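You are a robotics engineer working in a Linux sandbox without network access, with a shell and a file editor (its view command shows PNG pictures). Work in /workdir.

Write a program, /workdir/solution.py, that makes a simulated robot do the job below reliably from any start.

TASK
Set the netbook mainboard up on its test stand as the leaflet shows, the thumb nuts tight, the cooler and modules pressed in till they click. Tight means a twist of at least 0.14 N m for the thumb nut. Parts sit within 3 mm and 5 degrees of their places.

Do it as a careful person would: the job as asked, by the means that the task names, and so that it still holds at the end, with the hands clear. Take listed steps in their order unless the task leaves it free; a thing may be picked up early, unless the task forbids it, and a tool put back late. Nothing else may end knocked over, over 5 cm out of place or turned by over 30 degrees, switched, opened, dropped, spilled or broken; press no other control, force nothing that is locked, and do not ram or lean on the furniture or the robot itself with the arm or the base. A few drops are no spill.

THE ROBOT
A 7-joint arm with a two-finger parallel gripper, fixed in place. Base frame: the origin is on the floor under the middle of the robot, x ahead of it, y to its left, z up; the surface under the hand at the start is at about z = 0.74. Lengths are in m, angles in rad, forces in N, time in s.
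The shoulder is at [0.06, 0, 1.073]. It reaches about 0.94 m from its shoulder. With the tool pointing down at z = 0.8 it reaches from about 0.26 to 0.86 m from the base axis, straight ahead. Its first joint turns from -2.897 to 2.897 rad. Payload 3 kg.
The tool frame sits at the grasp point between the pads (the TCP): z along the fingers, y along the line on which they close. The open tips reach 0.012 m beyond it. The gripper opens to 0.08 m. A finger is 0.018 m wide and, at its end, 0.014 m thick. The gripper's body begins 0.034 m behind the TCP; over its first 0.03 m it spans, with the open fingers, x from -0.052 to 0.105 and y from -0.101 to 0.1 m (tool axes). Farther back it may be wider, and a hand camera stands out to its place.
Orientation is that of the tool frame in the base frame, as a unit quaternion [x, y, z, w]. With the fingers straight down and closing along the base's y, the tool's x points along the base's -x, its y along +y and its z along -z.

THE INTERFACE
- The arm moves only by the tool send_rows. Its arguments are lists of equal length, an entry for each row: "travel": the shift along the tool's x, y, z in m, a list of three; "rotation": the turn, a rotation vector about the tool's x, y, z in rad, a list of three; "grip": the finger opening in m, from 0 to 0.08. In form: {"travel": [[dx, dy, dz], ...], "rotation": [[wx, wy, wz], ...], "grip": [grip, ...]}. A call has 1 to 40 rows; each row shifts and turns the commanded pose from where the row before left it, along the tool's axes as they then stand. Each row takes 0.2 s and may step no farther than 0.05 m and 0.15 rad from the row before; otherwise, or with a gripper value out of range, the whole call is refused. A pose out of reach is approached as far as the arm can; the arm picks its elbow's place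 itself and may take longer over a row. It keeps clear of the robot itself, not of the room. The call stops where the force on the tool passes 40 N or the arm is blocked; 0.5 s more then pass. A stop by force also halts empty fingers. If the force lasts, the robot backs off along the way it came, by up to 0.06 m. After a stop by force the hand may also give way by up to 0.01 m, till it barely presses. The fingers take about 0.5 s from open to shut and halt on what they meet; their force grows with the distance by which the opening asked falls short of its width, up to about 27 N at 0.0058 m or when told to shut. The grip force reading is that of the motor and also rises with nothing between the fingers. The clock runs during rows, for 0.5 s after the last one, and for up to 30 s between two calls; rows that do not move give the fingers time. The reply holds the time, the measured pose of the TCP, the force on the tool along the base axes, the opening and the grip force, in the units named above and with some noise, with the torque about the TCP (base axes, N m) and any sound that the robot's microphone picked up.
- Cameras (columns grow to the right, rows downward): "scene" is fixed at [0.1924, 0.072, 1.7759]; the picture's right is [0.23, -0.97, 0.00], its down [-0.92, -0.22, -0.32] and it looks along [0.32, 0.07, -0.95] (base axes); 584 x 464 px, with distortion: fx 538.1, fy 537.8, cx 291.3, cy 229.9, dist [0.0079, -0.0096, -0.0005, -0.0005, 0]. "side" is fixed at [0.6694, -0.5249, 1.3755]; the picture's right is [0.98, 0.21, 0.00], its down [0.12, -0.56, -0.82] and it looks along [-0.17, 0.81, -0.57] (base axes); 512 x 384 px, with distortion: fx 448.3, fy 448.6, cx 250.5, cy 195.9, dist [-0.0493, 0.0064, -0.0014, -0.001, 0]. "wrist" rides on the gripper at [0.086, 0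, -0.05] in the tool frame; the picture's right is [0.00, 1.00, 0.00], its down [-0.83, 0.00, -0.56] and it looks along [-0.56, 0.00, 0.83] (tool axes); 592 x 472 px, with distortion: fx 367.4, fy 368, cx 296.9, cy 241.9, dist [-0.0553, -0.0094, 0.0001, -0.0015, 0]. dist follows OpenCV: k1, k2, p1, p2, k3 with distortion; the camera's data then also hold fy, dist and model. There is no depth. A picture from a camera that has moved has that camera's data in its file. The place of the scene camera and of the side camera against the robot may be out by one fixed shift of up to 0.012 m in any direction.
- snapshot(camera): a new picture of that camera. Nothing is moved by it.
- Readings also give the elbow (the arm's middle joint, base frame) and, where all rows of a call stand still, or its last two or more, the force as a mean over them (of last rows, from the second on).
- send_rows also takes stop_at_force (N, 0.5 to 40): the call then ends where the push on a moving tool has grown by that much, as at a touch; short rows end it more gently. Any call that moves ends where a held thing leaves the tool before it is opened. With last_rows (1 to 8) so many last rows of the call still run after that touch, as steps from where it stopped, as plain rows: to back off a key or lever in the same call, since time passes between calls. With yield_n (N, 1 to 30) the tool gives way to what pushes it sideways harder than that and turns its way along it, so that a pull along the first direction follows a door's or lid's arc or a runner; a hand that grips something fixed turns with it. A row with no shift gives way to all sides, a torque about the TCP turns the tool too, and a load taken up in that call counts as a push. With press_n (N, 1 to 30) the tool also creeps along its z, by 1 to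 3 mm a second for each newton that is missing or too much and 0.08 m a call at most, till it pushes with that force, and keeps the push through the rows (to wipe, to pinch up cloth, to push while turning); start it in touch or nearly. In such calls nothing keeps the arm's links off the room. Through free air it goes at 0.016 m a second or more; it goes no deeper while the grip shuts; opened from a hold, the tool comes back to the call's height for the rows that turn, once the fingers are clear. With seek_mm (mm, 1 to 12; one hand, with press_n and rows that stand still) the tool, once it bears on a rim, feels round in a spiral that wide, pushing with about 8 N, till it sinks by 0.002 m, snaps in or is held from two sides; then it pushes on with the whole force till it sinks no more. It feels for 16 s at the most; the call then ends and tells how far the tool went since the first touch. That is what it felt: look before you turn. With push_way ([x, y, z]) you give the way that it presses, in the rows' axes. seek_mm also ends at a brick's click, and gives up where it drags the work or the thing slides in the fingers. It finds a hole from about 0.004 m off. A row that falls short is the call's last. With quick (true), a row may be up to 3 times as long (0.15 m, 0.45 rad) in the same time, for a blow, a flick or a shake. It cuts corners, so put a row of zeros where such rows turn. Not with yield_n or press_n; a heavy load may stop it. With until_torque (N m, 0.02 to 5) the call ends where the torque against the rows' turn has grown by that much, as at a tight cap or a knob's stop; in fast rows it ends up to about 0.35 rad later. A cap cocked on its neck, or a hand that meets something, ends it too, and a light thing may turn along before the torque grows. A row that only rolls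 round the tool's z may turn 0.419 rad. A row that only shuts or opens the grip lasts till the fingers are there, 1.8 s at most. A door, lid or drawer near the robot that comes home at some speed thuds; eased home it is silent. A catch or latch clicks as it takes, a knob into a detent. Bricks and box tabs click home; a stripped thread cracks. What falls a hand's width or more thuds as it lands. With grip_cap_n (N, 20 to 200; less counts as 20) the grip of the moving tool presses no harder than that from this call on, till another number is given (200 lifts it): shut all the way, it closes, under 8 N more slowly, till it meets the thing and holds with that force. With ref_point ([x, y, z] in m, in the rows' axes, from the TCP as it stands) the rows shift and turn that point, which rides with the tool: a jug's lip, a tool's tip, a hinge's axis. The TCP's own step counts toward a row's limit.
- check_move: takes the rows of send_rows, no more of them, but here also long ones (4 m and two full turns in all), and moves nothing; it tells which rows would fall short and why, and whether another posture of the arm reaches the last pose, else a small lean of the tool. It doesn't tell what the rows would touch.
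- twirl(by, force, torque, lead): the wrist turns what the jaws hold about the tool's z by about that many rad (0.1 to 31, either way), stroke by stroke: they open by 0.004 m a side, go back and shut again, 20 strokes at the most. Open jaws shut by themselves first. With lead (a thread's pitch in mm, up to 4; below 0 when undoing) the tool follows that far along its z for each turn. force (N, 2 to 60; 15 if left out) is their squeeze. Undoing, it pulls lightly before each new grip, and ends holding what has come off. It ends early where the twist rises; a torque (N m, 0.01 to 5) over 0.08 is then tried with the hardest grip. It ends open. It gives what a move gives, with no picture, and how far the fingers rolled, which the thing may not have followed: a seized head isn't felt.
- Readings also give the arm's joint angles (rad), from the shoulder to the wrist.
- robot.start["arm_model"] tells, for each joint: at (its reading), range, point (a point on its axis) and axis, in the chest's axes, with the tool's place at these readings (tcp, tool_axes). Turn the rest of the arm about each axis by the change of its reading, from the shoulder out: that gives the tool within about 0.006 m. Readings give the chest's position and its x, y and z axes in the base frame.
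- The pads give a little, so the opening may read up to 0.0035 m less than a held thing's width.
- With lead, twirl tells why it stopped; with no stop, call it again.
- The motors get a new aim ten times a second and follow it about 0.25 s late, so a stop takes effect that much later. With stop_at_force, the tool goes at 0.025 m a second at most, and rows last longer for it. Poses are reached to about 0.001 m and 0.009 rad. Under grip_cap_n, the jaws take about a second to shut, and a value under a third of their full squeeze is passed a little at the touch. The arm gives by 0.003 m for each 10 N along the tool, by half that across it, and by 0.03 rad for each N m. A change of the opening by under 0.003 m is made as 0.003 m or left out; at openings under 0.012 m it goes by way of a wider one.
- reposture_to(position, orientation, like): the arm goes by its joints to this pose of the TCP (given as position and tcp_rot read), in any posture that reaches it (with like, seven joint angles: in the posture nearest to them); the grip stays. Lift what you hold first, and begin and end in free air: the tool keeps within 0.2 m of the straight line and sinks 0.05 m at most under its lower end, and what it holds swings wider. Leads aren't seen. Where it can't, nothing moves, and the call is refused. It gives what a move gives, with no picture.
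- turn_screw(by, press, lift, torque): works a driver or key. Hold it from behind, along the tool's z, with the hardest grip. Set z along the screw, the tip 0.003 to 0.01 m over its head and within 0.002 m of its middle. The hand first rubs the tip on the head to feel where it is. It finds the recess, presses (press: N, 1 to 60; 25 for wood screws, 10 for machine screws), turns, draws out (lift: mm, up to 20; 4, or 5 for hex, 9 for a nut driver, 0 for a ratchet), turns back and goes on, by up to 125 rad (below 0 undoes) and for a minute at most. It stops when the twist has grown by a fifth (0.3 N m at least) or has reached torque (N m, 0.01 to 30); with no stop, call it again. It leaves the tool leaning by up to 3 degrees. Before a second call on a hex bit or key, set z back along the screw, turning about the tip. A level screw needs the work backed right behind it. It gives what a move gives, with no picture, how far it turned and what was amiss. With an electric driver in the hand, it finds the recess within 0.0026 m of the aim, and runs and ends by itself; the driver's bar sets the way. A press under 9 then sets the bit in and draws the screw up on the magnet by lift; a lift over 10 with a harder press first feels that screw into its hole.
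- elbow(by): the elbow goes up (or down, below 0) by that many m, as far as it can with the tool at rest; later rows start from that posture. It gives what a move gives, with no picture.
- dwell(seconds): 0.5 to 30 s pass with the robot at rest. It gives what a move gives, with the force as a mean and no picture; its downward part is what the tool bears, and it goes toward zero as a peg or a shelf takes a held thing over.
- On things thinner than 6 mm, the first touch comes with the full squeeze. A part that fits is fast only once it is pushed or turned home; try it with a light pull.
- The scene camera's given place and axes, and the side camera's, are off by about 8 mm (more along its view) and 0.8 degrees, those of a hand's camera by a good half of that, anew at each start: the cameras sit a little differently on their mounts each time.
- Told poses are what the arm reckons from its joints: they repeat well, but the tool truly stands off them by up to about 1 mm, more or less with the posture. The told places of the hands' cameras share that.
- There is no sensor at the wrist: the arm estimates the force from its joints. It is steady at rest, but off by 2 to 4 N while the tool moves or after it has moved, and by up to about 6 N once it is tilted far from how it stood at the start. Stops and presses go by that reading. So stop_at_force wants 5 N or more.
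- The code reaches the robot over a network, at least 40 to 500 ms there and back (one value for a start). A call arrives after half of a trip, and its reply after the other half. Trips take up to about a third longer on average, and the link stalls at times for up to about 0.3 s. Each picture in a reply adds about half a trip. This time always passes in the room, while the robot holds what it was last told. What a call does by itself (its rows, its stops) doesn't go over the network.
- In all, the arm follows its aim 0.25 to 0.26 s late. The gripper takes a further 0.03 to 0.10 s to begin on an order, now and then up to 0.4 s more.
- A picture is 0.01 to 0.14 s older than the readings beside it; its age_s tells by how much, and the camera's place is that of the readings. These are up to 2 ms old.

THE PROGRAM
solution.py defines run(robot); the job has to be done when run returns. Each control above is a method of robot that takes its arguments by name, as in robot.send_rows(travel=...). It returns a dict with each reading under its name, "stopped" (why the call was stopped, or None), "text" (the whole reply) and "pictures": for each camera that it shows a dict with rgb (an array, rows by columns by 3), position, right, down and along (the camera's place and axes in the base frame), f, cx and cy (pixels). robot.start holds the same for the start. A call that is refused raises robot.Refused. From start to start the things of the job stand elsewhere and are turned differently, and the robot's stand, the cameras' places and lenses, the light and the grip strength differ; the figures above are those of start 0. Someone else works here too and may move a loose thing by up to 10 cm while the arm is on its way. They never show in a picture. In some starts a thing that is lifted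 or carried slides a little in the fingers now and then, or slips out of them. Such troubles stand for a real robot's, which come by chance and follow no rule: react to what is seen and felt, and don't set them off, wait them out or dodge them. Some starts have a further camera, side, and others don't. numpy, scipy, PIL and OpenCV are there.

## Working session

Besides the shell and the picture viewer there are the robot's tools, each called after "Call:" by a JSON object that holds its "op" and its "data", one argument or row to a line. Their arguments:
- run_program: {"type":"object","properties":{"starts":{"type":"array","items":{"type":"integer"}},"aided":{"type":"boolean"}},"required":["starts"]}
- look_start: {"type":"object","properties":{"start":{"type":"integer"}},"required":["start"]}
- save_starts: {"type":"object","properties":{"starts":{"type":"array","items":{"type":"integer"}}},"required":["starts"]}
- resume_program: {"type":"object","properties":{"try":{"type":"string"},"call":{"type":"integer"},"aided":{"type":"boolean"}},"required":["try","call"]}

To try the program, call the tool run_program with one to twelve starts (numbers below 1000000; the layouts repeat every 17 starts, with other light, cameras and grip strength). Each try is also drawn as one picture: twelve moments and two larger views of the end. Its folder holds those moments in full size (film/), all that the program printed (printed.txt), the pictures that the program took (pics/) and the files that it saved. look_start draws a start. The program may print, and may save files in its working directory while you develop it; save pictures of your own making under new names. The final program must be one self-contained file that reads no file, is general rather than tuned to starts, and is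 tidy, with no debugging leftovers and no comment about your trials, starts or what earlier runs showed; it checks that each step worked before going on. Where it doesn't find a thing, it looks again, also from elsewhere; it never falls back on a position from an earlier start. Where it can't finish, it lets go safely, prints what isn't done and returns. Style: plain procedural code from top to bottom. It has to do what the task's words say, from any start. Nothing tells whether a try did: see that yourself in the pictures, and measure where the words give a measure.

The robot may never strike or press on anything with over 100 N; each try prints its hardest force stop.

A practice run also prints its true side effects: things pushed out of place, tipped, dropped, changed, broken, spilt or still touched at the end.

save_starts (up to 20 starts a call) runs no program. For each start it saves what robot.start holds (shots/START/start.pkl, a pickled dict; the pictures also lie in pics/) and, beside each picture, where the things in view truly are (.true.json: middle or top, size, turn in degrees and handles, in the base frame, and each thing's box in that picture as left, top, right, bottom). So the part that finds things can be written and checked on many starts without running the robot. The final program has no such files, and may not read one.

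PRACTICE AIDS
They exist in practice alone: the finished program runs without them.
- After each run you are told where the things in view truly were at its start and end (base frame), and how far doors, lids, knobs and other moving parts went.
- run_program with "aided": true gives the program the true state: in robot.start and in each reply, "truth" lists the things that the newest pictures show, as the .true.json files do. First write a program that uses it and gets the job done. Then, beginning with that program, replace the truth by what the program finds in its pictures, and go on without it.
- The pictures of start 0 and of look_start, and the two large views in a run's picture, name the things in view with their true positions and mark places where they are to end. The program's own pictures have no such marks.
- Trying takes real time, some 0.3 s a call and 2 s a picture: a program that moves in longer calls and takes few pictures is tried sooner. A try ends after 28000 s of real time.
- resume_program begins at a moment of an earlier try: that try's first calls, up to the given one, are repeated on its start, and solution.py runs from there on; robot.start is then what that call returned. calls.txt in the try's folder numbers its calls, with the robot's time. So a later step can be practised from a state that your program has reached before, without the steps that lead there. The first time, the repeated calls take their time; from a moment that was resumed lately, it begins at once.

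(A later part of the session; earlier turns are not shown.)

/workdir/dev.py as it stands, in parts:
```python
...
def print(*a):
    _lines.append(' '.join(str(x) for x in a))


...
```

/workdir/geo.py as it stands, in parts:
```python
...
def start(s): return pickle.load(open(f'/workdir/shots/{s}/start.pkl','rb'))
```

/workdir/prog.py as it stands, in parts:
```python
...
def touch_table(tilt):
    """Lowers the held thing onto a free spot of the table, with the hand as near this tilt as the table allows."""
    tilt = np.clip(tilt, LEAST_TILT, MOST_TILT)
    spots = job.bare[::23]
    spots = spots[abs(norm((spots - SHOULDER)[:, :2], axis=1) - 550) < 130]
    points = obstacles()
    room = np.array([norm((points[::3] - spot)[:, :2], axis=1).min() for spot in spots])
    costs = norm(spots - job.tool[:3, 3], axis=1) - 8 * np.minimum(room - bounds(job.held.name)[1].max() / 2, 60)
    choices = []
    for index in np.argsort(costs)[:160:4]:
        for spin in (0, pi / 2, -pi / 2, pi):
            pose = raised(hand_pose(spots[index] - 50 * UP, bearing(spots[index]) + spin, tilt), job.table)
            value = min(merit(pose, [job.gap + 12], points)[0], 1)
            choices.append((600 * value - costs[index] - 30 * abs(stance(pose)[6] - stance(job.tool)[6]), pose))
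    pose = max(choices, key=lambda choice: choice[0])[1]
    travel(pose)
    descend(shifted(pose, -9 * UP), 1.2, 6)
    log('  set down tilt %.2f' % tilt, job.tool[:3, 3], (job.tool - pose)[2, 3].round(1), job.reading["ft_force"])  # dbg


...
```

Call:
{"op": "run_program", "data": {
  "starts": [85,86,87,88,89,90,91,92,93,94,95,97],
  "aided": true
}}

```text
start 85: the program ran to its end; ended at 3286 s after 1293 calls; force stops 1, the hardest at 40 N; side effects: none; picture: runs/032_start85/film.png
truly, at the start (base frame, m): nylon spacer middle [0.455, 0.442, 0.746], turned -36.0 degrees; nylon spacer middle [0.324, 0.21, 0.746], turned -6.0 degrees; nylon spacer middle [0.439, 0.067, 0.746], turned -104.0 degrees; nylon spacer middle [0.639, 0.295, 0.746], turned -164.0 degrees; netbook mainboard middle [0.296, 0.436, 0.769], turned -11.0 degrees; thumb nut middle [0.387, 0.205, 0.746], turned 34.0 degrees; thumb nut middle [0.675, -0.025, 0.746], turned -30.0 degrees; thumb nut middle [0.258, 0.234, 0.746], turned -161.0 degrees; thumb nut middle [0.63, -0.039, 0.746], turned 70.0 degrees; copper heat sink middle [0.839, 0.192, 0.751], turned 75.0 degrees; clip-on fan middle [0.676, 0.065, 0.747], turned -149.0 degrees; memory module middle [0.64, 0.198, 0.759], turned -126.0 degrees; memory module middle [0.619, 0.168, 0.759], turned -126.0 degrees; drive card middle [0.577, 0.153, 0.765], turned -36.0 degrees; radio card middle [0.619, 0.123, 0.759], turned -36.0 degrees; fault code display middle [0.556, 0.124, 0.761], turned -36.0 degrees
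truly, at the end (base frame, m): nylon spacer middle [0.475, 0.384, 0.754], turned -81.0 degrees; nylon spacer middle [0.416, 0.325, 0.754], turned -48.0 degrees; nylon spacer middle [0.509, 0.231, 0.754], turned -106.0 degrees; nylon spacer middle [0.568, 0.291, 0.754], turned -148.0 degrees; netbook mainboard middle [0.492, 0.308, 0.766], turned -45.0 degrees; thumb nut middle [0.568, 0.291, 0.768], turned -8.0 degrees; thumb nut middle [0.415, 0.325, 0.768], turned 94.0 degrees; thumb nut middle [0.474, 0.384, 0.768], turned -123.0 degrees; thumb nut middle [0.508, 0.231, 0.768], turned 37.0 degrees; copper heat sink middle [0.475, 0.325, 0.775], turned 135.0 degrees; clip-on fan middle [0.475, 0.325, 0.788], turned -135.0 degrees; memory module middle [0.64, 0.196, 0.759], turned -126.0 degrees; memory module middle [0.468, 0.375, 0.777], turned 46.0 degrees; drive card middle [0.533, 0.169, 0.742], turned -84.0 degrees; radio card middle [0.444, 0.294, 0.777], turned -45.0 degrees; fault code display middle [0.477, 0.259, 0.779], turned -45.0 degrees
Trying again: the fingers missed the drive card.
Trying again: the fingers missed the drive card.
Trying again: the fingers missed the drive card.
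Not finished (test goes on): the drive card would not go on
Trying again: the boot stick slipped out of the fingers.
The mainboard is set up.
The mainboard is set up.

start 86: the program ran to its end; ended at 2888 s after 1267 calls; force stops 0; side effects: none; picture: runs/032_start86/film.png
truly, at the start (base frame, m): nylon spacer middle [0.23, 0.382, 0.746], turned -150.0 degrees; nylon spacer middle [0.45, 0.494, 0.746], turned 152.0 degrees; nylon spacer middle [0.561, 0.391, 0.746], turned -26.0 degrees; nylon spacer middle [0.219, 0.428, 0.746], turned -114.0 degrees; netbook mainboard middle [0.371, 0.449, 0.769], turned -45.0 degrees; thumb nut middle [0.473, 0.384, 0.746], turned 45.0 degrees; thumb nut middle [0.462, 0.04, 0.746], turned -28.0 degrees; thumb nut middle [0.787, 0.048, 0.746], turned 144.0 degrees; thumb nut middle [0.904, 0.148, 0.746], turned 140.0 degrees; copper heat sink middle [0.576, 0.003, 0.751], turned 81.0 degrees; clip-on fan middle [0.638, -0.035, 0.747], turned 29.0 degrees; memory module middle [0.735, 0.166, 0.759], turned -131.0 degrees; memory module middle [0.712, 0.139, 0.759], turned -131.0 degrees; drive card middle [0.668, 0.128, 0.765], turned -41.0 degrees; radio card middle [0.707, 0.094, 0.759], turned -41.0 degrees; fault code display middle [0.644, 0.101, 0.761], turned -41.0 degrees
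truly, at the end (base frame, m): nylon spacer middle [0.603, 0.256, 0.754], turned -70.0 degrees; netbook mainboard middle [0.527, 0.272, 0.766], turned -46.0 degrees; thumb nut middle [0.603, 0.255, 0.768], turned 39.0 degrees; thumb nut middle [0.51, 0.349, 0.768], turned 58.0 degrees; thumb nut middle [0.544, 0.196, 0.768], turned 132.0 degrees; thumb nut middle [0.45, 0.289, 0.768], turned -161.0 degrees; copper heat sink middle [0.51, 0.289, 0.775], turned 134.0 degrees; clip-on fan middle [0.51, 0.289, 0.788], turned 44.0 degrees; memory module middle [0.56, 0.256, 0.777], turned -46.0 degrees; memory module middle [0.545, 0.271, 0.777], turned -46.0 degrees; drive card middle [0.54, 0.319, 0.783], turned -45.0 degrees; radio card middle [0.604, 0.172, 0.743], turned -25.0 degrees; fault code display middle [0.584, 0.157, 0.742], turned -36.0 degrees; boot stick middle [0.569, 0.229, 0.785], turned -45.0 degrees; clock battery middle [0.481, 0.319, 0.776], turned -45.0 degrees; board rest middle [0.371, 0.449, 0.751], turned -45.0 degrees
Trying again: the hand was blocked on its way to the fault display.
Trying again: the hand was blocked on its way to the fault display.
Trying again: the hand was blocked on its way to the fault display.
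Trying again: the hand was blocked on its way to the fault display.
Not finished (test goes on): the fault display would not go on
The mainboard is set up.
The mainboard is set up.

start 87: the program ran to its end; ended at 2334 s after 1036 calls; force stops 0; side effects: none; picture: runs/032_start87/film.png
truly, at the start (base frame, m): nylon spacer middle [0.579, 0.645, 0.746], turned -56.0 degrees; nylon spacer middle [0.333, 0.305, 0.746], turned 55.0 degrees; nylon spacer middle [0.528, 0.133, 0.746], turned 63.0 degrees; nylon spacer middle [0.494, 0.582, 0.746], turned -89.0 degrees; netbook mainboard middle [0.406, 0.405, 0.769], turned -14.0 degrees; thumb nut middle [0.471, 0.267, 0.746], turned 169.0 degrees; thumb nut middle [0.687, 0.412, 0.746], turned -81.0 degrees; thumb nut middle [0.672, 0.081, 0.746], turned -98.0 degrees; thumb nut middle [0.567, 0.224, 0.746], turned 135.0 degrees; copper heat sink middle [0.709, 0.027, 0.751], turned -93.0 degrees; clip-on fan middle [0.608, 0.137, 0.747], turned 76.0 degrees; memory module middle [0.808, 0.233, 0.759], turned -134.0 degrees; memory module middle [0.783, 0.207, 0.759], turned -134.0 degrees; drive card middle [0.738, 0.198, 0.765], turned -44.0 degrees; radio card middle [0.776, 0.163, 0.759], turned -44.0 degrees; fault code display middle [0.714, 0.172, 0.761], turned -44.0 degrees
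truly, at the end (base frame, m): nylon spacer middle [0.521, 0.359, 0.754], turned 80.0 degrees; nylon spacer middle [0.614, 0.266, 0.754], turned 38.0 degrees; nylon spacer middle [0.675, 0.326, 0.754], turned 79.0 degrees; nylon spacer middle [0.58, 0.419, 0.754], turned -96.0 degrees; netbook mainboard middle [0.599, 0.343, 0.766], turned -45.0 degrees; thumb nut middle [0.581, 0.419, 0.768], turned -165.0 degrees; thumb nut middle [0.674, 0.326, 0.768], turned -108.0 degrees; thumb nut middle [0.521, 0.36, 0.768], turned -123.0 degrees; thumb nut middle [0.614, 0.267, 0.768], turned -167.0 degrees; copper heat sink middle [0.582, 0.36, 0.775], turned -45.0 degrees; clip-on fan middle [0.582, 0.36, 0.788], turned 136.0 degrees; memory module middle [0.632, 0.327, 0.777], turned -45.0 degrees; memory module middle [0.617, 0.342, 0.777], turned -45.0 degrees; drive card middle [0.611, 0.39, 0.783], turned -45.0 degrees; radio card middle [0.55, 0.329, 0.777], turned -45.0 degrees; fault code display middle [0.584, 0.294, 0.779], turned -45.0 degrees
Trying again: the drive card slipped out of the fingers.
Trying again: the boot stick slipped out of the fingers.
The mainboard is set up.
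The mainboard is set up.

start 88: the program ran to its end; ended at 2183 s after 1051 calls; force stops 0; side effects: none; picture: runs/032_start88/film.png
truly, at the start (base frame, m): nylon spacer middle [0.305, 0.314, 0.746], turned -171.0 degrees; nylon spacer middle [0.251, 0.414, 0.746], turned -2.0 degrees; nylon spacer middle [0.431, 0.51, 0.746], turned 86.0 degrees; nylon spacer middle [0.203, 0.403, 0.746], turned -113.0 degrees; netbook mainboard middle [0.363, 0.459, 0.769], turned -42.0 degrees; thumb nut middle [0.62, 0.407, 0.746], turned 77.0 degrees; thumb nut middle [0.571, 0.105, 0.746], turned -137.0 degrees; thumb nut middle [0.629, 0.021, 0.746], turned 4.0 degrees; thumb nut middle [0.366, 0.216, 0.746], turned 28.0 degrees; copper heat sink middle [0.396, 0.307, 0.751], turned 102.0 degrees; clip-on fan middle [0.738, 0.06, 0.747], turned -6.0 degrees; memory module middle [0.761, 0.242, 0.759], turned -154.0 degrees; memory module middle [0.729, 0.226, 0.759], turned -154.0 degrees; drive card middle [0.684, 0.234, 0.765], turned -64.0 degrees; radio card middle [0.707, 0.187, 0.759], turned -64.0 degrees; fault code display middle [0.652, 0.218, 0.761], turned -64.0 degrees
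truly, at the end (base frame, m): nylon spacer middle [0.51, 0.42, 0.754], turned 175.0 degrees; nylon spacer middle [0.544, 0.267, 0.754], turned -69.0 degrees; nylon spacer middle [0.603, 0.326, 0.754], turned 72.0 degrees; nylon spacer middle [0.451, 0.36, 0.754], turned 165.0 degrees; netbook mainboard middle [0.527, 0.343, 0.766], turned -46.0 degrees; thumb nut middle [0.603, 0.326, 0.768], turned -20.0 degrees; thumb nut middle [0.544, 0.267, 0.768], turned -155.0 degrees; thumb nut middle [0.45, 0.36, 0.768], turned -12.0 degrees; thumb nut middle [0.51, 0.419, 0.768], turned -51.0 degrees; copper heat sink middle [0.51, 0.36, 0.775], turned 134.0 degrees; clip-on fan middle [0.51, 0.36, 0.788], turned 44.0 degrees; memory module middle [0.56, 0.326, 0.777], turned -45.0 degrees; memory module middle [0.545, 0.341, 0.777], turned -45.0 degrees; drive card middle [0.54, 0.389, 0.783], turned -46.0 degrees; radio card middle [0.479, 0.329, 0.777], turned -46.0 degrees; fault code display middle [0.512, 0.294, 0.779], turned -45.0 degrees
Trying again: the heat sink slipped out of the fingers.
Trying again: the boot stick slipped out of the fingers.
Trying again: the clock battery slipped out of the fingers.
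Trying again: the clock battery slipped out of the fingers.
The mainboard is set up.
The mainboard is set up.

start 89: the program ran to its end; ended at 2011 s after 975 calls; force stops 0; side effects: none; picture: runs/032_start89/film.png
truly, at the start (base frame, m): nylon spacer middle [0.438, 0.524, 0.746], turned 52.0 degrees; nylon spacer middle [0.351, 0.257, 0.746], turned 128.0 degrees; nylon spacer middle [0.438, 0.105, 0.746], turned 4.0 degrees; nylon spacer middle [0.389, 0.245, 0.746], turned 16.0 degrees; netbook mainboard middle [0.262, 0.507, 0.769], turned -66.0 degrees; thumb nut middle [0.507, -0.017, 0.746], turned -144.0 degrees; thumb nut middle [0.541, 0.02, 0.746], turned -168.0 degrees; thumb nut middle [0.555, -0.034, 0.746], turned 174.0 degrees; thumb nut middle [0.536, 0.236, 0.746], turned 175.0 degrees; copper heat sink middle [0.51, 0.088, 0.751], turned -5.0 degrees; clip-on fan middle [0.379, 0.156, 0.747], turned -101.0 degrees; memory module middle [0.669, 0.22, 0.759], turned -137.0 degrees; memory module middle [0.643, 0.195, 0.759], turned -137.0 degrees; drive card middle [0.598, 0.189, 0.765], turned -47.0 degrees; radio card middle [0.634, 0.151, 0.759], turned -47.0 degrees; fault code display middle [0.572, 0.164, 0.761], turned -47.0 degrees
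truly, at the end (base frame, m): nylon spacer middle [0.44, 0.42, 0.754], turned 38.0 degrees; nylon spacer middle [0.474, 0.266, 0.754], turned 101.0 degrees; nylon spacer middle [0.38, 0.36, 0.754], turned 80.0 degrees; nylon spacer middle [0.533, 0.326, 0.754], turned 42.0 degrees; netbook mainboard middle [0.457, 0.343, 0.766], turned -45.0 degrees; thumb nut middle [0.473, 0.267, 0.768], turned 136.0 degrees; thumb nut middle [0.439, 0.419, 0.768], turned -106.0 degrees; thumb nut middle [0.38, 0.36, 0.768], turned 161.0 degrees; thumb nut middle [0.532, 0.326, 0.768], turned 149.0 degrees; copper heat sink middle [0.44, 0.36, 0.775], turned -45.0 degrees; clip-on fan middle [0.44, 0.36, 0.788], turned -45.0 degrees; memory module middle [0.49, 0.327, 0.777], turned -45.0 degrees; memory module middle [0.475, 0.342, 0.777], turned -45.0 degrees; drive card middle [0.47, 0.39, 0.783], turned -45.0 degrees; radio card middle [0.409, 0.329, 0.777], turned -45.0 degrees; fault code display middle [0.447, 0.445, 0.754], turned -62.0 degrees
Trying again: there is no room to grasp the fault display.
Trying again: there is no room to grasp the fault display.
Trying again: there is no room to grasp the fault display.
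Not finished (test goes on): the fault display would not go on
Trying again: the boot stick slipped out of the fingers.
The mainboard is set up.
The mainboard is set up.

start 90: the program ran to its end; ended at 2419 s after 1105 calls; force stops 0; side effects: none; picture: runs/032_start90/film.png
truly, at the start (base frame, m): nylon spacer middle [0.335, 0.223, 0.746], turned 83.0 degrees; nylon spacer middle [0.474, 0.415, 0.746], turned 156.0 degrees; nylon spacer middle [0.304, 0.394, 0.746], turned -129.0 degrees; nylon spacer middle [0.363, 0.263, 0.746], turned -49.0 degrees; netbook mainboard middle [0.407, 0.484, 0.769], turned -45.0 degrees; thumb nut middle [0.411, 0.316, 0.746], turned 21.0 degrees; thumb nut middle [0.552, 0.048, 0.746], turned -41.0 degrees; thumb nut middle [0.643, -0.033, 0.746], turned 121.0 degrees; thumb nut middle [0.573, -0.017, 0.746], turned 90.0 degrees; copper heat sink middle [0.829, 0.147, 0.751], turned 5.0 degrees; clip-on fan middle [0.732, 0.018, 0.747], turned 122.0 degrees; memory module middle [0.763, 0.224, 0.759], turned -135.0 degrees; memory module middle [0.738, 0.199, 0.759], turned -135.0 degrees; drive card middle [0.693, 0.191, 0.765], turned -46.0 degrees; radio card middle [0.73, 0.154, 0.759], turned -45.0 degrees; fault code display middle [0.667, 0.166, 0.761], turned -45.0 degrees
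truly, at the end (base frame, m): nylon spacer middle [0.579, 0.231, 0.754], turned 46.0 degrees; nylon spacer middle [0.639, 0.29, 0.754], turned 67.0 degrees; nylon spacer middle [0.486, 0.324, 0.754], turned -135.0 degrees; nylon spacer middle [0.546, 0.384, 0.754], turned -49.0 degrees; netbook mainboard middle [0.562, 0.308, 0.766], turned -45.0 degrees; thumb nut middle [0.639, 0.291, 0.768], turned -15.0 degrees; thumb nut middle [0.545, 0.384, 0.768], turned -90.0 degrees; thumb nut middle [0.486, 0.325, 0.768], turned 111.0 degrees; thumb nut middle [0.579, 0.231, 0.768], turned 170.0 degrees; copper heat sink middle [0.546, 0.325, 0.775], turned -45.0 degrees; clip-on fan middle [0.546, 0.325, 0.788], turned 135.0 degrees; memory module middle [0.763, 0.224, 0.759], turned -135.0 degrees; memory module middle [0.641, 0.208, 0.745], turned -13.0 degrees; drive card middle [0.576, 0.354, 0.783], turned -45.0 degrees; radio card middle [0.514, 0.294, 0.777], turned -45.0 degrees; fault code display middle [0.547, 0.259, 0.779], turned -46.0 degrees
Trying again: there is no room to grasp the memory module.
Trying again: there is no room to grasp the memory module.
Trying again: there is no room to grasp the memory module.
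Trying again: there is no room to grasp the memory module.
Not finished (test goes on): the memory module would not go on
The mainboard is set up.
The mainboard is set up.

start 91: the program ran to its end; ended at 3524 s after 1726 calls; force stops 0; side effects: none; picture: runs/032_start91/film.png
truly, at the start (base frame, m): nylon spacer middle [0.296, 0.358, 0.746], turned -163.0 degrees; nylon spacer middle [0.464, 0.672, 0.746], turned 107.0 degrees; nylon spacer middle [0.363, 0.326, 0.746], turned 105.0 degrees; nylon spacer middle [0.647, 0.426, 0.746], turned 147.0 degrees; netbook mainboard middle [0.386, 0.514, 0.769], turned -73.0 degrees; thumb nut middle [0.883, 0.312, 0.746], turned -30.0 degrees; thumb nut middle [0.821, 0.232, 0.746], turned 127.0 degrees; thumb nut middle [0.452, 0.31, 0.746], turned -123.0 degrees; thumb nut middle [0.62, 0.058, 0.746], turned 119.0 degrees; copper heat sink middle [0.665, 0.014, 0.751], turned -158.0 degrees; clip-on fan middle [0.512, 0.233, 0.747], turned -99.0 degrees; memory module middle [0.74, 0.24, 0.759], turned -128.0 degrees; memory module middle [0.718, 0.212, 0.759], turned -128.0 degrees; drive card middle [0.674, 0.199, 0.765], turned -38.0 degrees; radio card middle [0.715, 0.167, 0.759], turned -38.0 degrees; fault code display middle [0.652, 0.171, 0.761], turned -38.0 degrees
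truly, at the end (base frame, m): netbook mainboard middle [0.562, 0.378, 0.766], turned -46.0 degrees; thumb nut middle [0.486, 0.395, 0.768], turned 103.0 degrees; thumb nut middle [0.545, 0.455, 0.768], turned -99.0 degrees; thumb nut middle [0.639, 0.361, 0.768], turned -145.0 degrees; thumb nut middle [0.579, 0.302, 0.768], turned 82.0 degrees; copper heat sink middle [0.546, 0.395, 0.775], turned -46.0 degrees; clip-on fan middle [0.546, 0.395, 0.788], turned -46.0 degrees; memory module middle [0.74, 0.24, 0.759], turned -128.0 degrees; memory module middle [0.541, 0.442, 0.772], turned 69.0 degrees; drive card middle [0.674, 0.199, 0.765], turned -38.0 degrees; radio card middle [0.514, 0.365, 0.777], turned -46.0 degrees; fault code display middle [0.716, 0.13, 0.748], turned 142.0 degrees; boot stick middle [0.605, 0.335, 0.785], turned -46.0 degrees; clock battery middle [0.652, 0.129, 0.758], turned -128.0 degrees; large foam holder middle [0.697, 0.186, 0.745], turned -38.0 degrees; test stand leaflet middle [0.725, 0.543, 0.873], turned -45.0 degrees
Trying again: there is no room to grasp the clock battery.
Trying again: there is no room to grasp the clock battery.
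Trying again: there is no room to grasp the clock battery.
Trying again: there is no room to grasp the clock battery.
Not finished (test goes on): the clock battery would not go on
The mainboard is set up.
The mainboard is set up.

start 92: the program ran to its end; ended at 1892 s after 959 calls; force stops 0; side effects: none; picture: runs/032_start92/film.png
truly, at the start (base frame, m): nylon spacer middle [0.48, 0.264, 0.746], turned 148.0 degrees; nylon spacer middle [0.516, 0.248, 0.746], turned -24.0 degrees; nylon spacer middle [0.508, 0.373, 0.746], turned -38.0 degrees; nylon spacer middle [0.358, 0.303, 0.746], turned 98.0 degrees; netbook mainboard middle [0.382, 0.458, 0.769], turned -71.0 degrees; thumb nut middle [0.74, 0.068, 0.746], turned 89.0 degrees; thumb nut middle [0.473, 0.337, 0.746], turned -29.0 degrees; thumb nut middle [0.507, 0.307, 0.746], turned 0.0 degrees; thumb nut middle [0.844, 0.147, 0.746], turned -93.0 degrees; copper heat sink middle [0.67, 0.14, 0.751], turned -168.0 degrees; clip-on fan middle [0.894, 0.229, 0.747], turned 90.0 degrees; memory module middle [0.815, 0.321, 0.759], turned -131.0 degrees; memory module middle [0.791, 0.294, 0.759], turned -131.0 degrees; drive card middle [0.747, 0.283, 0.765], turned -41.0 degrees; radio card middle [0.786, 0.249, 0.759], turned -41.0 degrees; fault code display middle [0.724, 0.256, 0.761], turned -41.0 degrees
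truly, at the end (base frame, m): nylon spacer middle [0.65, 0.303, 0.754], turned 112.0 degrees; nylon spacer middle [0.616, 0.455, 0.754], turned 20.0 degrees; nylon spacer middle [0.709, 0.361, 0.754], turned -22.0 degrees; nylon spacer middle [0.557, 0.396, 0.754], turned 57.0 degrees; netbook mainboard middle [0.633, 0.378, 0.766], turned -46.0 degrees; thumb nut middle [0.556, 0.395, 0.768], turned 76.0 degrees; thumb nut middle [0.616, 0.455, 0.768], turned -129.0 degrees; thumb nut middle [0.709, 0.361, 0.768], turned -58.0 degrees; thumb nut middle [0.65, 0.302, 0.768], turned -120.0 degrees; copper heat sink middle [0.616, 0.395, 0.775], turned 134.0 degrees; clip-on fan middle [0.616, 0.395, 0.788], turned 134.0 degrees; memory module middle [0.666, 0.362, 0.777], turned -45.0 degrees; memory module middle [0.651, 0.377, 0.777], turned -46.0 degrees; drive card middle [0.646, 0.425, 0.783], turned -46.0 degrees; radio card middle [0.585, 0.365, 0.777], turned -46.0 degrees; fault code display middle [0.618, 0.33, 0.779], turned -46.0 degrees
Trying again: the boot stick slipped out of the fingers.
Trying again: the clock battery slipped out of the fingers.
The mainboard is set up.
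The mainboard is set up.

start 93: the program ran to its end; ended at 1976 s after 1051 calls; force stops 0; side effects: none; picture: runs/032_start93/film.png
truly, at the start (base frame, m): nylon spacer middle [0.356, 0.368, 0.746], turned 50.0 degrees; nylon spacer middle [0.339, 0.409, 0.746], turned -89.0 degrees; nylon spacer middle [0.174, 0.521, 0.746], turned 163.0 degrees; nylon spacer middle [0.409, 0.481, 0.746], turned -108.0 degrees; netbook mainboard middle [0.315, 0.54, 0.769], turned -39.0 degrees; thumb nut middle [0.429, 0.147, 0.746], turned -169.0 degrees; thumb nut middle [0.575, 0.089, 0.746], turned -43.0 degrees; thumb nut middle [0.564, 0.011, 0.746], turned -21.0 degrees; thumb nut middle [0.43, 0.272, 0.746], turned 137.0 degrees; copper heat sink middle [0.623, 0.032, 0.751], turned -84.0 degrees; clip-on fan middle [0.511, 0.168, 0.747], turned -18.0 degrees; memory module middle [0.694, 0.301, 0.759], turned -135.0 degrees; memory module middle [0.668, 0.275, 0.759], turned -135.0 degrees; drive card middle [0.624, 0.267, 0.765], turned -45.0 degrees; radio card middle [0.66, 0.231, 0.759], turned -45.0 degrees; fault code display middle [0.598, 0.242, 0.761], turned -45.0 degrees
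truly, at the end (base frame, m): nylon spacer middle [0.415, 0.395, 0.754], turned 169.0 degrees; netbook mainboard middle [0.492, 0.379, 0.766], turned -45.0 degrees; thumb nut middle [0.474, 0.455, 0.768], turned -108.0 degrees; thumb nut middle [0.508, 0.302, 0.768], turned -76.0 degrees; thumb nut middle [0.415, 0.395, 0.768], turned 83.0 degrees; thumb nut middle [0.568, 0.361, 0.768], turned 109.0 degrees; copper heat sink middle [0.475, 0.396, 0.775], turned -45.0 degrees; clip-on fan middle [0.475, 0.396, 0.788], turned 45.0 degrees; memory module middle [0.526, 0.362, 0.777], turned -45.0 degrees; memory module middle [0.511, 0.377, 0.777], turned -45.0 degrees; drive card middle [0.505, 0.425, 0.783], turned -45.0 degrees; radio card middle [0.444, 0.364, 0.777], turned -45.0 degrees; fault code display middle [0.477, 0.33, 0.779], turned -45.0 degrees; boot stick middle [0.535, 0.336, 0.785], turned -45.0 degrees; clock battery middle [0.446, 0.425, 0.776], turned -45.0 degrees; board rest middle [0.315, 0.54, 0.751], turned -39.0 degrees
The mainboard is set up.
The mainboard is set up.

start 94: the program ran to its end; ended at 3173 s after 1335 calls; force stops 0; side effects: none; picture: runs/032_start94/film.png
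truly, at the start (base frame, m): nylon spacer middle [0.501, 0.47, 0.746], turned -92.0 degrees; nylon spacer middle [0.337, 0.308, 0.746], turned -50.0 degrees; nylon spacer middle [0.431, 0.384, 0.746], turned 130.0 degrees; nylon spacer middle [0.463, 0.29, 0.746], turned -33.0 degrees; netbook mainboard middle [0.44, 0.564, 0.769], turned -38.0 degrees; thumb nut middle [0.422, 0.201, 0.746], turned 10.0 degrees; thumb nut middle [0.749, 0.333, 0.746], turned 154.0 degrees; thumb nut middle [0.881, 0.302, 0.746], turned -138.0 degrees; thumb nut middle [0.476, 0.247, 0.746], turned -21.0 degrees; copper heat sink middle [0.619, 0.111, 0.751], turned -159.0 degrees; clip-on fan middle [0.84, 0.138, 0.747], turned -80.0 degrees; memory module middle [0.779, 0.249, 0.759], turned -130.0 degrees; memory module middle [0.756, 0.221, 0.759], turned -130.0 degrees; drive card middle [0.712, 0.209, 0.765], turned -40.0 degrees; radio card middle [0.752, 0.176, 0.759], turned -40.0 degrees; fault code display middle [0.689, 0.181, 0.761], turned -40.0 degrees
truly, at the end (base frame, m): nylon spacer middle [0.581, 0.42, 0.754], turned 26.0 degrees; nylon spacer middle [0.522, 0.36, 0.754], turned -97.0 degrees; nylon spacer middle [0.615, 0.267, 0.754], turned 84.0 degrees; nylon spacer middle [0.674, 0.325, 0.754], turned -49.0 degrees; netbook mainboard middle [0.598, 0.343, 0.766], turned -45.0 degrees; thumb nut middle [0.614, 0.267, 0.768], turned -61.0 degrees; thumb nut middle [0.674, 0.326, 0.768], turned 91.0 degrees; thumb nut middle [0.521, 0.36, 0.768], turned 50.0 degrees; thumb nut middle [0.581, 0.419, 0.768], turned -23.0 degrees; copper heat sink middle [0.581, 0.36, 0.775], turned -45.0 degrees; clip-on fan middle [0.581, 0.36, 0.788], turned -45.0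 degrees; memory module middle [0.631, 0.326, 0.777], turned -46.0 degrees; memory module middle [0.616, 0.341, 0.777], turned -46.0 degrees; drive card middle [0.611, 0.39, 0.783], turned -45.0 degrees; radio card middle [0.55, 0.329, 0.777], turned -45.0 degrees; fault code display middle [0.583, 0.294, 0.779], turned -45.0 degrees
Trying again: there is no room to grasp the clock battery.
Trying again: there is no room to grasp the clock battery.
Trying again: there is no room to grasp the clock battery.
Trying again: there is no room to grasp the clock battery.
Not finished (test goes on): the clock battery would not go on
The mainboard is set up.
The mainboard is set up.

start 95: the program ran to its end; ended at 2055 s after 970 calls; force stops 0; side effects: none; picture: runs/032_start95/film.png
truly, at the start (base frame, m): nylon spacer middle [0.363, 0.635, 0.746], turned 156.0 degrees; nylon spacer middle [0.423, 0.616, 0.746], turned 74.0 degrees; nylon spacer middle [0.622, 0.327, 0.746], turned -111.0 degrees; nylon spacer middle [0.169, 0.533, 0.746], turned 41.0 degrees; netbook mainboard middle [0.329, 0.467, 0.769], turned -62.0 degrees; thumb nut middle [0.523, 0.253, 0.746], turned 111.0 degrees; thumb nut middle [0.695, 0.39, 0.746], turned -105.0 degrees; thumb nut middle [0.452, 0.206, 0.746], turned -109.0 degrees; thumb nut middle [0.477, 0.283, 0.746], turned -40.0 degrees; copper heat sink middle [0.834, 0.339, 0.751], turned 110.0 degrees; clip-on fan middle [0.601, 0.125, 0.747], turned 67.0 degrees; memory module middle [0.756, 0.32, 0.759], turned -137.0 degrees; memory module middle [0.73, 0.295, 0.759], turned -137.0 degrees; drive card middle [0.685, 0.288, 0.765], turned -47.0 degrees; radio card middle [0.721, 0.251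, 0.759], turned -47.0 degrees; fault code display middle [0.659, 0.264, 0.761], turned -47.0 degrees
truly, at the end (base frame, m): nylon spacer middle [0.544, 0.338, 0.754], turned 97.0 degrees; nylon spacer middle [0.51, 0.49, 0.754], turned 59.0 degrees; nylon spacer middle [0.604, 0.397, 0.754], turned -52.0 degrees; nylon spacer middle [0.451, 0.43, 0.754], turned -3.0 degrees; netbook mainboard middle [0.528, 0.414, 0.766], turned -45.0 degrees; thumb nut middle [0.544, 0.337, 0.768], turned 68.0 degrees; thumb nut middle [0.603, 0.397, 0.768], turned -154.0 degrees; thumb nut middle [0.45, 0.431, 0.768], turned -35.0 degrees; thumb nut middle [0.51, 0.49, 0.768], turned 15.0 degrees; copper heat sink middle [0.511, 0.431, 0.775], turned 135.0 degrees; clip-on fan middle [0.511, 0.431, 0.788], turned 45.0 degrees; memory module middle [0.561, 0.397, 0.777], turned -45.0 degrees; memory module middle [0.546, 0.412, 0.777], turned -45.0 degrees; drive card middle [0.541, 0.46, 0.783], turned -45.0 degrees; radio card middle [0.48, 0.4, 0.777], turned -45.0 degrees; fault code display middle [0.513, 0.365, 0.779], turned -45.0 degrees
Trying again: the nut is not between the fingers.
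Trying again: the heat sink is not where it was.
Trying again: the fan slipped out of the fingers.
Trying again: the radio card slipped out of the fingers.
The mainboard is set up.
The mainboard is set up.

start 97: the program ran to its end; ended at 2707 s after 1335 calls; force stops 0; side effects: none; picture: runs/032_start97/film.png
truly, at the start (base frame, m): nylon spacer middle [0.387, 0.351, 0.746], turned 104.0 degrees; nylon spacer middle [0.582, 0.529, 0.746], turned 98.0 degrees; nylon spacer middle [0.723, 0.422, 0.746], turned 154.0 degrees; nylon spacer middle [0.563, 0.142, 0.746], turned -22.0 degrees; netbook mainboard middle [0.471, 0.452, 0.769], turned -14.0 degrees; thumb nut middle [0.844, 0.343, 0.746], turned 112.0 degrees; thumb nut middle [0.717, 0.045, 0.746], turned 54.0 degrees; thumb nut middle [0.69, 0.015, 0.746], turned -139.0 degrees; thumb nut middle [0.908, 0.173, 0.746], turned 90.0 degrees; copper heat sink middle [0.792, 0.009, 0.751], turned -76.0 degrees; clip-on fan middle [0.579, 0.261, 0.747], turned -143.0 degrees; memory module middle [0.855, 0.261, 0.759], turned -135.0 degrees; memory module middle [0.83, 0.236, 0.759], turned -135.0 degrees; drive card middle [0.785, 0.228, 0.765], turned -45.0 degrees; radio card middle [0.822, 0.191, 0.759], turned -45.0 degrees; fault code display middle [0.76, 0.202, 0.761], turned -45.0 degrees
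truly, at the end (base frame, m): nylon spacer middle [0.592, 0.36, 0.754], turned 70.0 degrees; nylon spacer middle [0.652, 0.419, 0.754], turned 89.0 degrees; nylon spacer middle [0.745, 0.326, 0.754], turned 153.0 degrees; nylon spacer middle [0.685, 0.267, 0.754], turned -37.0 degrees; netbook mainboard middle [0.669, 0.343, 0.766], turned -45.0 degrees; thumb nut middle [0.745, 0.326, 0.768], turned 135.0 degrees; thumb nut middle [0.685, 0.267, 0.768], turned -25.0 degrees; thumb nut middle [0.592, 0.36, 0.768], turned -98.0 degrees; thumb nut middle [0.651, 0.419, 0.768], turned 72.0 degrees; copper heat sink middle [0.652, 0.36, 0.775], turned -45.0 degrees; clip-on fan middle [0.652, 0.36, 0.788], turned -135.0 degrees; memory module middle [0.702, 0.326, 0.777], turned -45.0 degrees; memory module middle [0.687, 0.341, 0.777], turned -45.0 degrees; drive card middle [0.682, 0.39, 0.783], turned -45.0 degrees; radio card middle [0.621, 0.329, 0.777], turned -45.0 degrees; fault code display middle [0.654, 0.294, 0.779], turned -45.0 degrees
Trying again: there is no room to grasp the clock battery.
Trying again: there is no room to grasp the clock battery.
Trying again: there is no room to grasp the clock battery.
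Trying again: there is no room to grasp the clock battery.
Not finished (test goes on): the clock battery would not go on
The mainboard is set up.
The mainboard is set up.
```

```bash
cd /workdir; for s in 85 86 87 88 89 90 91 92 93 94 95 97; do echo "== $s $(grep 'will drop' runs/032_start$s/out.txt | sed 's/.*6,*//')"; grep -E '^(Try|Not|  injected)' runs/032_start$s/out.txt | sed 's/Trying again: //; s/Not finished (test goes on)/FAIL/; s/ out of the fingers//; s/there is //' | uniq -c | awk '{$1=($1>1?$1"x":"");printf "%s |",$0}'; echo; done
```

```text
== 85 3]}
 injected drop memory module 637 | the memory module slipped. |5x the fingers missed the memory module. | FAIL: the memory module would not go on |6x the fingers missed the memory module. | FAIL: the memory module would not go on | injected drop drive card 955 | the drive card slipped. |5x the fingers missed the drive card. | FAIL: the drive card would not go on | injected drop boot stick 1202 | the boot stick slipped. |
== 86 ], 'fault display': [0.53]}
 the spacer is not between the fingers. | injected drop memory module 735 | the memory module slipped. | injected drop radio card 870 | the radio card slipped. | the fingers missed the radio card. |4x no room to grasp the radio card. | FAIL: the radio card would not go on | injected drop fault display 1081 | the fault display slipped. |5x the hand was blocked on its way to the fault display. | FAIL: the fault display would not go on |
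== 87 ]}
 the drive card slipped. | injected drop boot stick 935 | the boot stick slipped. |
== 88  'heat sink': [0.25], 'boot stick': [0.38], 'clock battery': [0.39]}
 injected drop heat sink 565 | the heat sink slipped. | injected drop boot stick 818 | the boot stick slipped. | injected drop clock battery 964 |2x the clock battery slipped. |
== 89 3]}
 injected drop fault display 718 | the fault display slipped. |2x the fingers missed the fault display. |3x no room to grasp the fault display. | FAIL: the fault display would not go on | injected drop boot stick 895 | the boot stick slipped. |
== 90 ]}
 injected drop memory module 691 | the memory module slipped. |4x the fingers missed the memory module. | no room to grasp the memory module. | FAIL: the memory module would not go on |6x no room to grasp the memory module. | FAIL: the memory module would not go on |
== 91  'heat sink': [0.13], 'memory module': [0.4], 'radio card': [0.45], 'fault display': [0.15], 'clock battery': [0.29]}
 the board slipped. |2x the nut slipped. | injected drop heat sink 730 | the heat sink slipped. | injected drop memory module 819 | the memory module slipped. |2x the fingers missed the memory module. |3x no room to grasp the memory module. | FAIL: the memory module would not go on |6x no room to grasp the memory module. | FAIL: the memory module would not go on |6x no room to grasp the drive card. | FAIL: the drive card would not go on | injected drop radio card 1206 |2x the radio card slipped. | injected drop fault display 1339 | the fault display slipped. |3x the fingers missed the fault display. |2x no room to grasp the fault display. | FAIL: the fault display would not go on |6x no room to grasp the clock battery. | FAIL: the clock battery would not go on |
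== 92  'boot stick': [0.11], 'clock battery': [0.21]}
 injected drop boot stick 806 | the boot stick slipped. | injected drop clock battery 883 | the clock battery slipped. |
== 93 }

== 94 ], 'clock battery': [0.12]}
2x the nut slipped. | injected drop drive card 857 | the drive card slipped. | the fingers missed the drive card. | the drive card slipped. | injected drop boot stick 1111 | the boot stick slipped. | injected drop clock battery 1178 |2x the clock battery slipped. |4x no room to grasp the clock battery. | FAIL: the clock battery would not go on |
== 95  'fan': [0.41], 'radio card': [0.54]}
 the nut is not between the fingers. | the heat sink is not where it was. | injected drop fan 663 | the fan slipped. | injected drop radio card 807 | the radio card slipped. |
== 97 2]}
 the nut is not home. | the nut slipped. | injected drop memory module 790 | the memory module slipped. | the drive card slipped. | injected drop radio card 1008 | the radio card slipped. | injected drop clock battery 1192 | the clock battery slipped. |5x no room to grasp the clock battery. | FAIL: the clock battery would not go on |
```

```bash
cd /workdir && cat > rs.py <<'E'
"rs.py RUNPREFIX start...: the rescue lines"
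import sys,re,glob
for s in sys.argv[2:]:
    print('==',s);last=''
    for l in open(glob.glob(f'runs/{sys.argv[1]}_start{s}/out.txt')[0]):
        l=re.sub(r' +',' ',l.strip())
        if l.startswith('fit'): l=re.sub(r' sil.*?\[\((\d+), \d+\), \((\d+).*',r' ev \1/\2',l)
        elif l.startswith('rescue'): l=re.sub(r'rescue lean \d+ hand','  R',l)
        elif l.startswith('down'): l='  down %.1f %s'%(float(l.split()[1]),l.split()[-1][:-1])
        elif l.startswith(('Try','Not','injec','deeper','swing','faces','set down')): l=l.replace('Trying again: ','!')
        else: continue
        if l!=last: print(l[:120],end='\n' if l[0] in '!Nifs' and not l.startswith('fit') else ' ')
        last=l
E
python3 rs.py 032 85 86 90 | cut -c1-250
```

```text
== 85
set down tilt -0.10 [284.6 359.5 757.6] 0.1 [1.8, 1.2, 0.7]
injected drop memory module 637
!the memory module slipped out of the fingers.
fit [549.9 218.1 752.9] lean 89 fit 0.32 ev 252/240   R [-0. -0. 0. 2.2] [-4. 0. 8.] [-0. -0. -1.] 40.0 value -1.87 call 656   down 21.5 2.1 set down tilt -0.39 [731. 83. 754.3] -0.7 [2.3, -0.9, 0.2]
fit [732.4 83.7 741.4] lean 93 fit 0.61 ev 507/507   R [-0. 0. 0. 0.] [-8. -0. 10.7] [-1. 0. 0.] 77.6 value -0.17 call 684   down 11.9 1.5 deeper 0.49 [ 0.5 1.1 18.8] [-0.3, -0.9, 1.1] call 693 !the fingers missed the memory module.
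fit [506.1 381. 755.7] lean 148 fit 0.30 ev 114/107   R [-0. 0. 0. 0.1] [ 2. -0. 9.1] [-1. 0. 0.] 72.6 value -0.91 call 717   down 19.9 0.7 !the fingers missed the memory module.
fit [500.8 385. 761.6] lean 152 fit 0.33 ev 111/105   R [-0. 0. 0. 0.1] [2. 0. 4.5] [-1. 0. 0.] 77.6 value -1.19 call 742   down 20.2 -1.0 !the fingers missed the memory module.
fit [489.2 397.1 759.1] lean 29 fit 0.31 ev 97/95   R [ 0.1 -0.1 0. 0. ] [6. 0. 3.] [1. 0. 0.] 72.6 value -0.52 call 771   down 27.5 2.2 !the fingers missed the memory module.
fit [502.2 383.6 762.3] lean 152 fit 0.34 ev 120/106   R [-0. 0. 0. 0.1] [ 2. -0. 3.8] [-1. 0. 0.] 77.6 value -1.20 call 798   down 20.0 -0.4 !the fingers missed the memory module.
Not finished (test goes on): the memory module would not go on
  R [-0. 0. 0. 0.1] [ 2. -0. 3.8] [-1. 0. 0.] 77.6 value -1.20 call 807   down 21.0 2.5 !the fingers missed the memory module.
fit [503.3 383.9 755.7] lean 148 fit 0.30 ev 113/109   R [-0. 0. 0. 0.1] [-0. 0. 9.1] [-1. 0. 0.] 77.6 value -0.89 call 834   down 19.7 0.8 !the fingers missed the memory module.
fit [499.1 386.3 761.8] lean 152 fit 0.34 ev 113/108   R [-0. 0. 0. 0.1] [ 2. -0. 4.3] [-1. 0. 0.] 77.6 value -1.20 call 861   down 20.8 0.9 !the fingers missed the memory module.
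fit [500. 387. 756.6] lean 148 fit 0.30 ev 105/101   R [-0. 0. 0. 0.1] [2. 0. 9.3] [-1. 0. 0.] 72.6 value -0.79 call 888   down 19.9 1.8 !the fingers missed the memory module.
fit [503. 383.8 756.4] lean 149 fit 0.30 ev 109/103   R [-0. 0. 0. 0.1] [2. 0. 9.5] [1. 0. 0.] 77.6 value -0.81 call 913   down 20.8 0.6 !the fingers missed the memory module.
fit [500.4 386. 759.7] lean 28 fit 0.32 ev 110/102   R [ 0.1 -0.1 0. 0.1] [ 6. -0. 3.] [1. 0. 0.] 72.6 value -0.46 call 940   down 28.3 0.4 !the fingers missed the memory module.
Not finished (test goes on): the memory module would not go on
injected drop drive card 955
!the drive card slipped out of the fingers.
fit [569.7 86.6 775.6] lean 93 fit 0.17 ev 31/31 fit [468.6 241.6 754.9] lean 91 fit 0.24 ev 77/73 fit [421.4 275.1 755.8] lean 89 fit 0.26 ev 53/52   R [ 0. -0. 0. 3.3] [ 0. -0. 4.9] [-0. -0. -1.] 47.0 value -1.72 call 995   down 19.9 1.6 !the finge
fit [420.8 276.5 756.2] lean 87 fit 0.24 ev 62/50 fit [451.7 245.1 756.9] lean 90 fit 0.29 ev 64/62   R [-0.2 0.2 0. 3.4] [0. 0. 6.1] [-0. -0. -1.] 52.0 value -1.11 call 1027   down 22.5 1.6 !the fingers missed the drive card.
fit [423.8 278.5 756.1] lean 91 fit 0.25 ev 54/52 fit [451.7 245.2 756.9] lean 90 fit 0.29 ev 67/64   R [-0.2 0.2 0. 3.4] [-0. -0. 6.1] [-0. -0. -1.] 52.0 value -1.10 call 1059   down 22.8 1.1 !the fingers missed the drive card.
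fit [423.9 278.6 756. ] lean 91 fit 0.25 ev 54/51 fit [453. 246.1 758.3] lean 90 fit 0.26 ev 68/66   R [-0.2 0.2 0. 3.4] [0. 0. 4.7] [-0. -0. -1.] 47.0 value -1.09 call 1093   down 23.0 1.4 !the fingers missed the drive card.
fit [419.1 277.9 755.3] lean 89 fit 0.21 ev 51/49 fit [452.8 246.2 758.2] lean 90 fit 0.26 ev 70/63   R [-0.2 0.2 0. 3.4] [-0. -0. 4.8] [-0. -0. -1.] 52.0 value -1.09 call 1125   down 21.7 -0.7 !the fingers missed the drive card.
Not finished (test goes on): the drive card would not go on
injected drop boot stick 1202
!the boot stick slipped out of the fingers.
fit [543.8 204.2 762.7] lean 0 fit 0.32 ev 60/60 == 86
!the spacer is not between the fingers.
set down tilt 0.50 [738.1 -2.5 759.4] -0.2 [1.4, -2.1, -0.3]
injected drop memory module 735
!the memory module slipped out of the fingers.
fit [683.9 138.6 750.4] lean 91 fit 0.57 ev 499/499   R [ 0.1 -0.1 0. 0.7] [ 8. 0. 11.3] [-1. 0. 0.] 77.6 value -0.48 call 758   down 22.3 -2.0 deeper 0.44 [ 0. -0.2 -0.4] [3.2, -2.3, -0.3] call 765 swing 0.22 [ -0. -54. -2.] [-1. 0. 6.3] 1.57 call 7
set down tilt 0.00 [477.7 64.9 771.2] 3.9 [0.9, -3.2, 0.1]
faces [206, 169, 133, 139] [-4.9 0.2 3.7] pitch 0.51 call 776
swing 0.39 [ -0. -54. -2.] [ 4.3 0.1 12.6] 0.51 call 778
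set down tilt 0.00 [478.5 63.8 774.1] 0.3 [2.5, -0.8, -2.0]
faces [194, 190, 93, 94] [-1.4 -0. -0.3] pitch 0.19 call 785
injected drop radio card 870
!the radio card slipped out of the fingers.
fit [648.3 132.1 750.6] lean 90 fit 0.54 ev 164/135   R [-0. 0. 0. 0.6] [-6. 0. 10.1] [-1. 0. 0.] 27 value -0.12 call 893   down 22.1 0.2 deeper 0.62 [-0. -0.7 0.2] [1.3, -2.2, 1.4] call 900 swing 0.36 [78. 0. -2.] [-0.1 0. 5.8] 1.57 call 904
set down tilt -0.00 [522.3 71.7 757.5] -9.3 [3.8, -2.5, -0.5]
faces [26, 29, 31, 35] [-16.3 0.2 -34.8] pitch 2.60 call 913
swing -0.64 [78. 0. -2.] [-5.5 0. 10. ] 2.60 call 915
set down tilt -0.85 [507.1 54.3 759.7] 4.8 [2.0, -3.3, 1.3]
fit [476. 77.9 753.5] lean 79 fit 0.05 sil 0.03 [(-16, 79), (-17, 102), (-17, 90), (-17, 90), (-21, 102), (-23, 90), (-2 fit [444. 257. 747.9] lean 89 fit 0.23 ev 56/54 fit [699.5 84.1 758.8] lean 55 fit 0.34 ev 56/51   R [ 0.1 -0.1 0. 0.7] [-0. 0. 3
fit [670.6 35.8 747.5] lean 91 fit 0.23 ev 64/64 fit [616.7 77. 746.2] lean 92 fit 0.30 ev 62/61 !there is no room to grasp the radio card.
fit [664.7 35.6 747.3] lean 90 fit 0.26 ev 70/70 !there is no room to grasp the radio card.
fit [664.7 35.5 747.6] lean 89 fit 0.26 ev 66/66 !there is no room to grasp the radio card.
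fit [670.6 36. 747.5] lean 88 fit 0.27 ev 69/69 !there is no room to grasp the radio card.
Not finished (test goes on): the radio card would not go on
injected drop fault display 1081
!the fault display slipped out of the fingers.
fit [584.5 156.6 741.6] lean 91 fit 0.36 ev 107/107   R [-0. -0. 0. 2.2] [-6. 0. 10.] [0. 0. 1.] 44.0 value -1.80 call 1104 !the hand was blocked on its way to the fault display.
fit [584.2 156.4 741.3] lean 92 fit 0.35 ev 103/103   R [-0.2 0.2 0. 0.7] [-8. -0. 9.7] [-1. 0. 0.] 27 value -1.28 call 1126 !the hand was blocked on its way to the fault display.
fit [584.3 156.2 743.2] lean 91 fit 0.29 ev 108/107   R [-0. 0. 0. 0.7] [-6. -0. 9.4] [1. 0. 0.] 27 value -0.59 call 1150 !the hand was blocked on its way to the fault display.
fit [584.3 156.2 743.4] lean 91 fit 0.29 ev 104/104   R [-0. 0. 0. 0.7] [-6. -0. 9.2] [1. 0. 0.] 27 value -0.57 call 1174 !the hand was blocked on its way to the fault display.
fit [584.2 156.5 741.3] lean 92 fit 0.35 ev 103/101   R [-0.2 0.2 0. 0.7] [-8. -0. 9.7] [-1. 0. 0.] 27 value -1.28 call 1200 !the hand was blocked on its way to the fault display.
Not finished (test goes on): the fault display would not go on
== 90
injected drop memory module 691
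!the memory module slipped out of the fingers.
fit [640.6 211.6 750. ] lean 102 fit 0.56 ev 456/456   R [-0. 0. 0. -0.2] [-8. 0. 10.4] [-0. -0. -1.] 35.0 value -2.54 call 710   down 19.7 2.0 !the fingers missed the memory module.
fit [640.9 210.6 750.1] lean 108 fit 0.57 ev 474/474   R [-0. 0. 0. -0.2] [-8. 0. 10.2] [-0. -0. -1.] 35.0 value -2.59 call 737   down 19.5 2.4 !the fingers missed the memory module.
fit [698.8 163.5 766.9] lean 98 fit 0.16 ev 58/57 fit [640.9 209.9 749.8] lean 108 fit 0.57 ev 466/464   R [-0. 0. 0. -0.1] [-8. 0. 10.5] [-0. -0. -1.] 35.0 value -2.63 call 776   down 19.6 -1.0 !the fingers missed the memory module.
fit [641. 209.3 749.9] lean 107 fit 0.57 ev 466/466   R [-0. 0. 0. -0.1] [-8. 0. 10.5] [-0. -0. -1.] 35.0 value -2.60 call 801   down 19.8 0.5 !the fingers missed the memory module.
fit [641.4 208.3 745.7] lean 86 fit 0.55 ev 449/448 !there is no room to grasp the memory module.
Not finished (test goes on): the memory module would not go on
!there is no room to grasp the memory module.
fit [641.3 208.2 745.4] lean 86 fit 0.56 ev 460/459 !there is no room to grasp the memory module.
fit [641.4 208.2 745.7] lean 86 fit 0.56 ev 499/369 !there is no room to grasp the memory module.
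fit [641.5 208.2 746.1] lean 87 fit 0.55 ev 488/488 !there is no room to grasp the memory module.
fit [641.5 208.3 745.7] lean 86 fit 0.56 ev 488/488 !there is no room to grasp the memory module.
fit [641.5 208.1 745.6] lean 86 fit 0.56 ev 496/496 !there is no room to grasp the memory module.
Not finished (test goes on): the memory module would not go on
```

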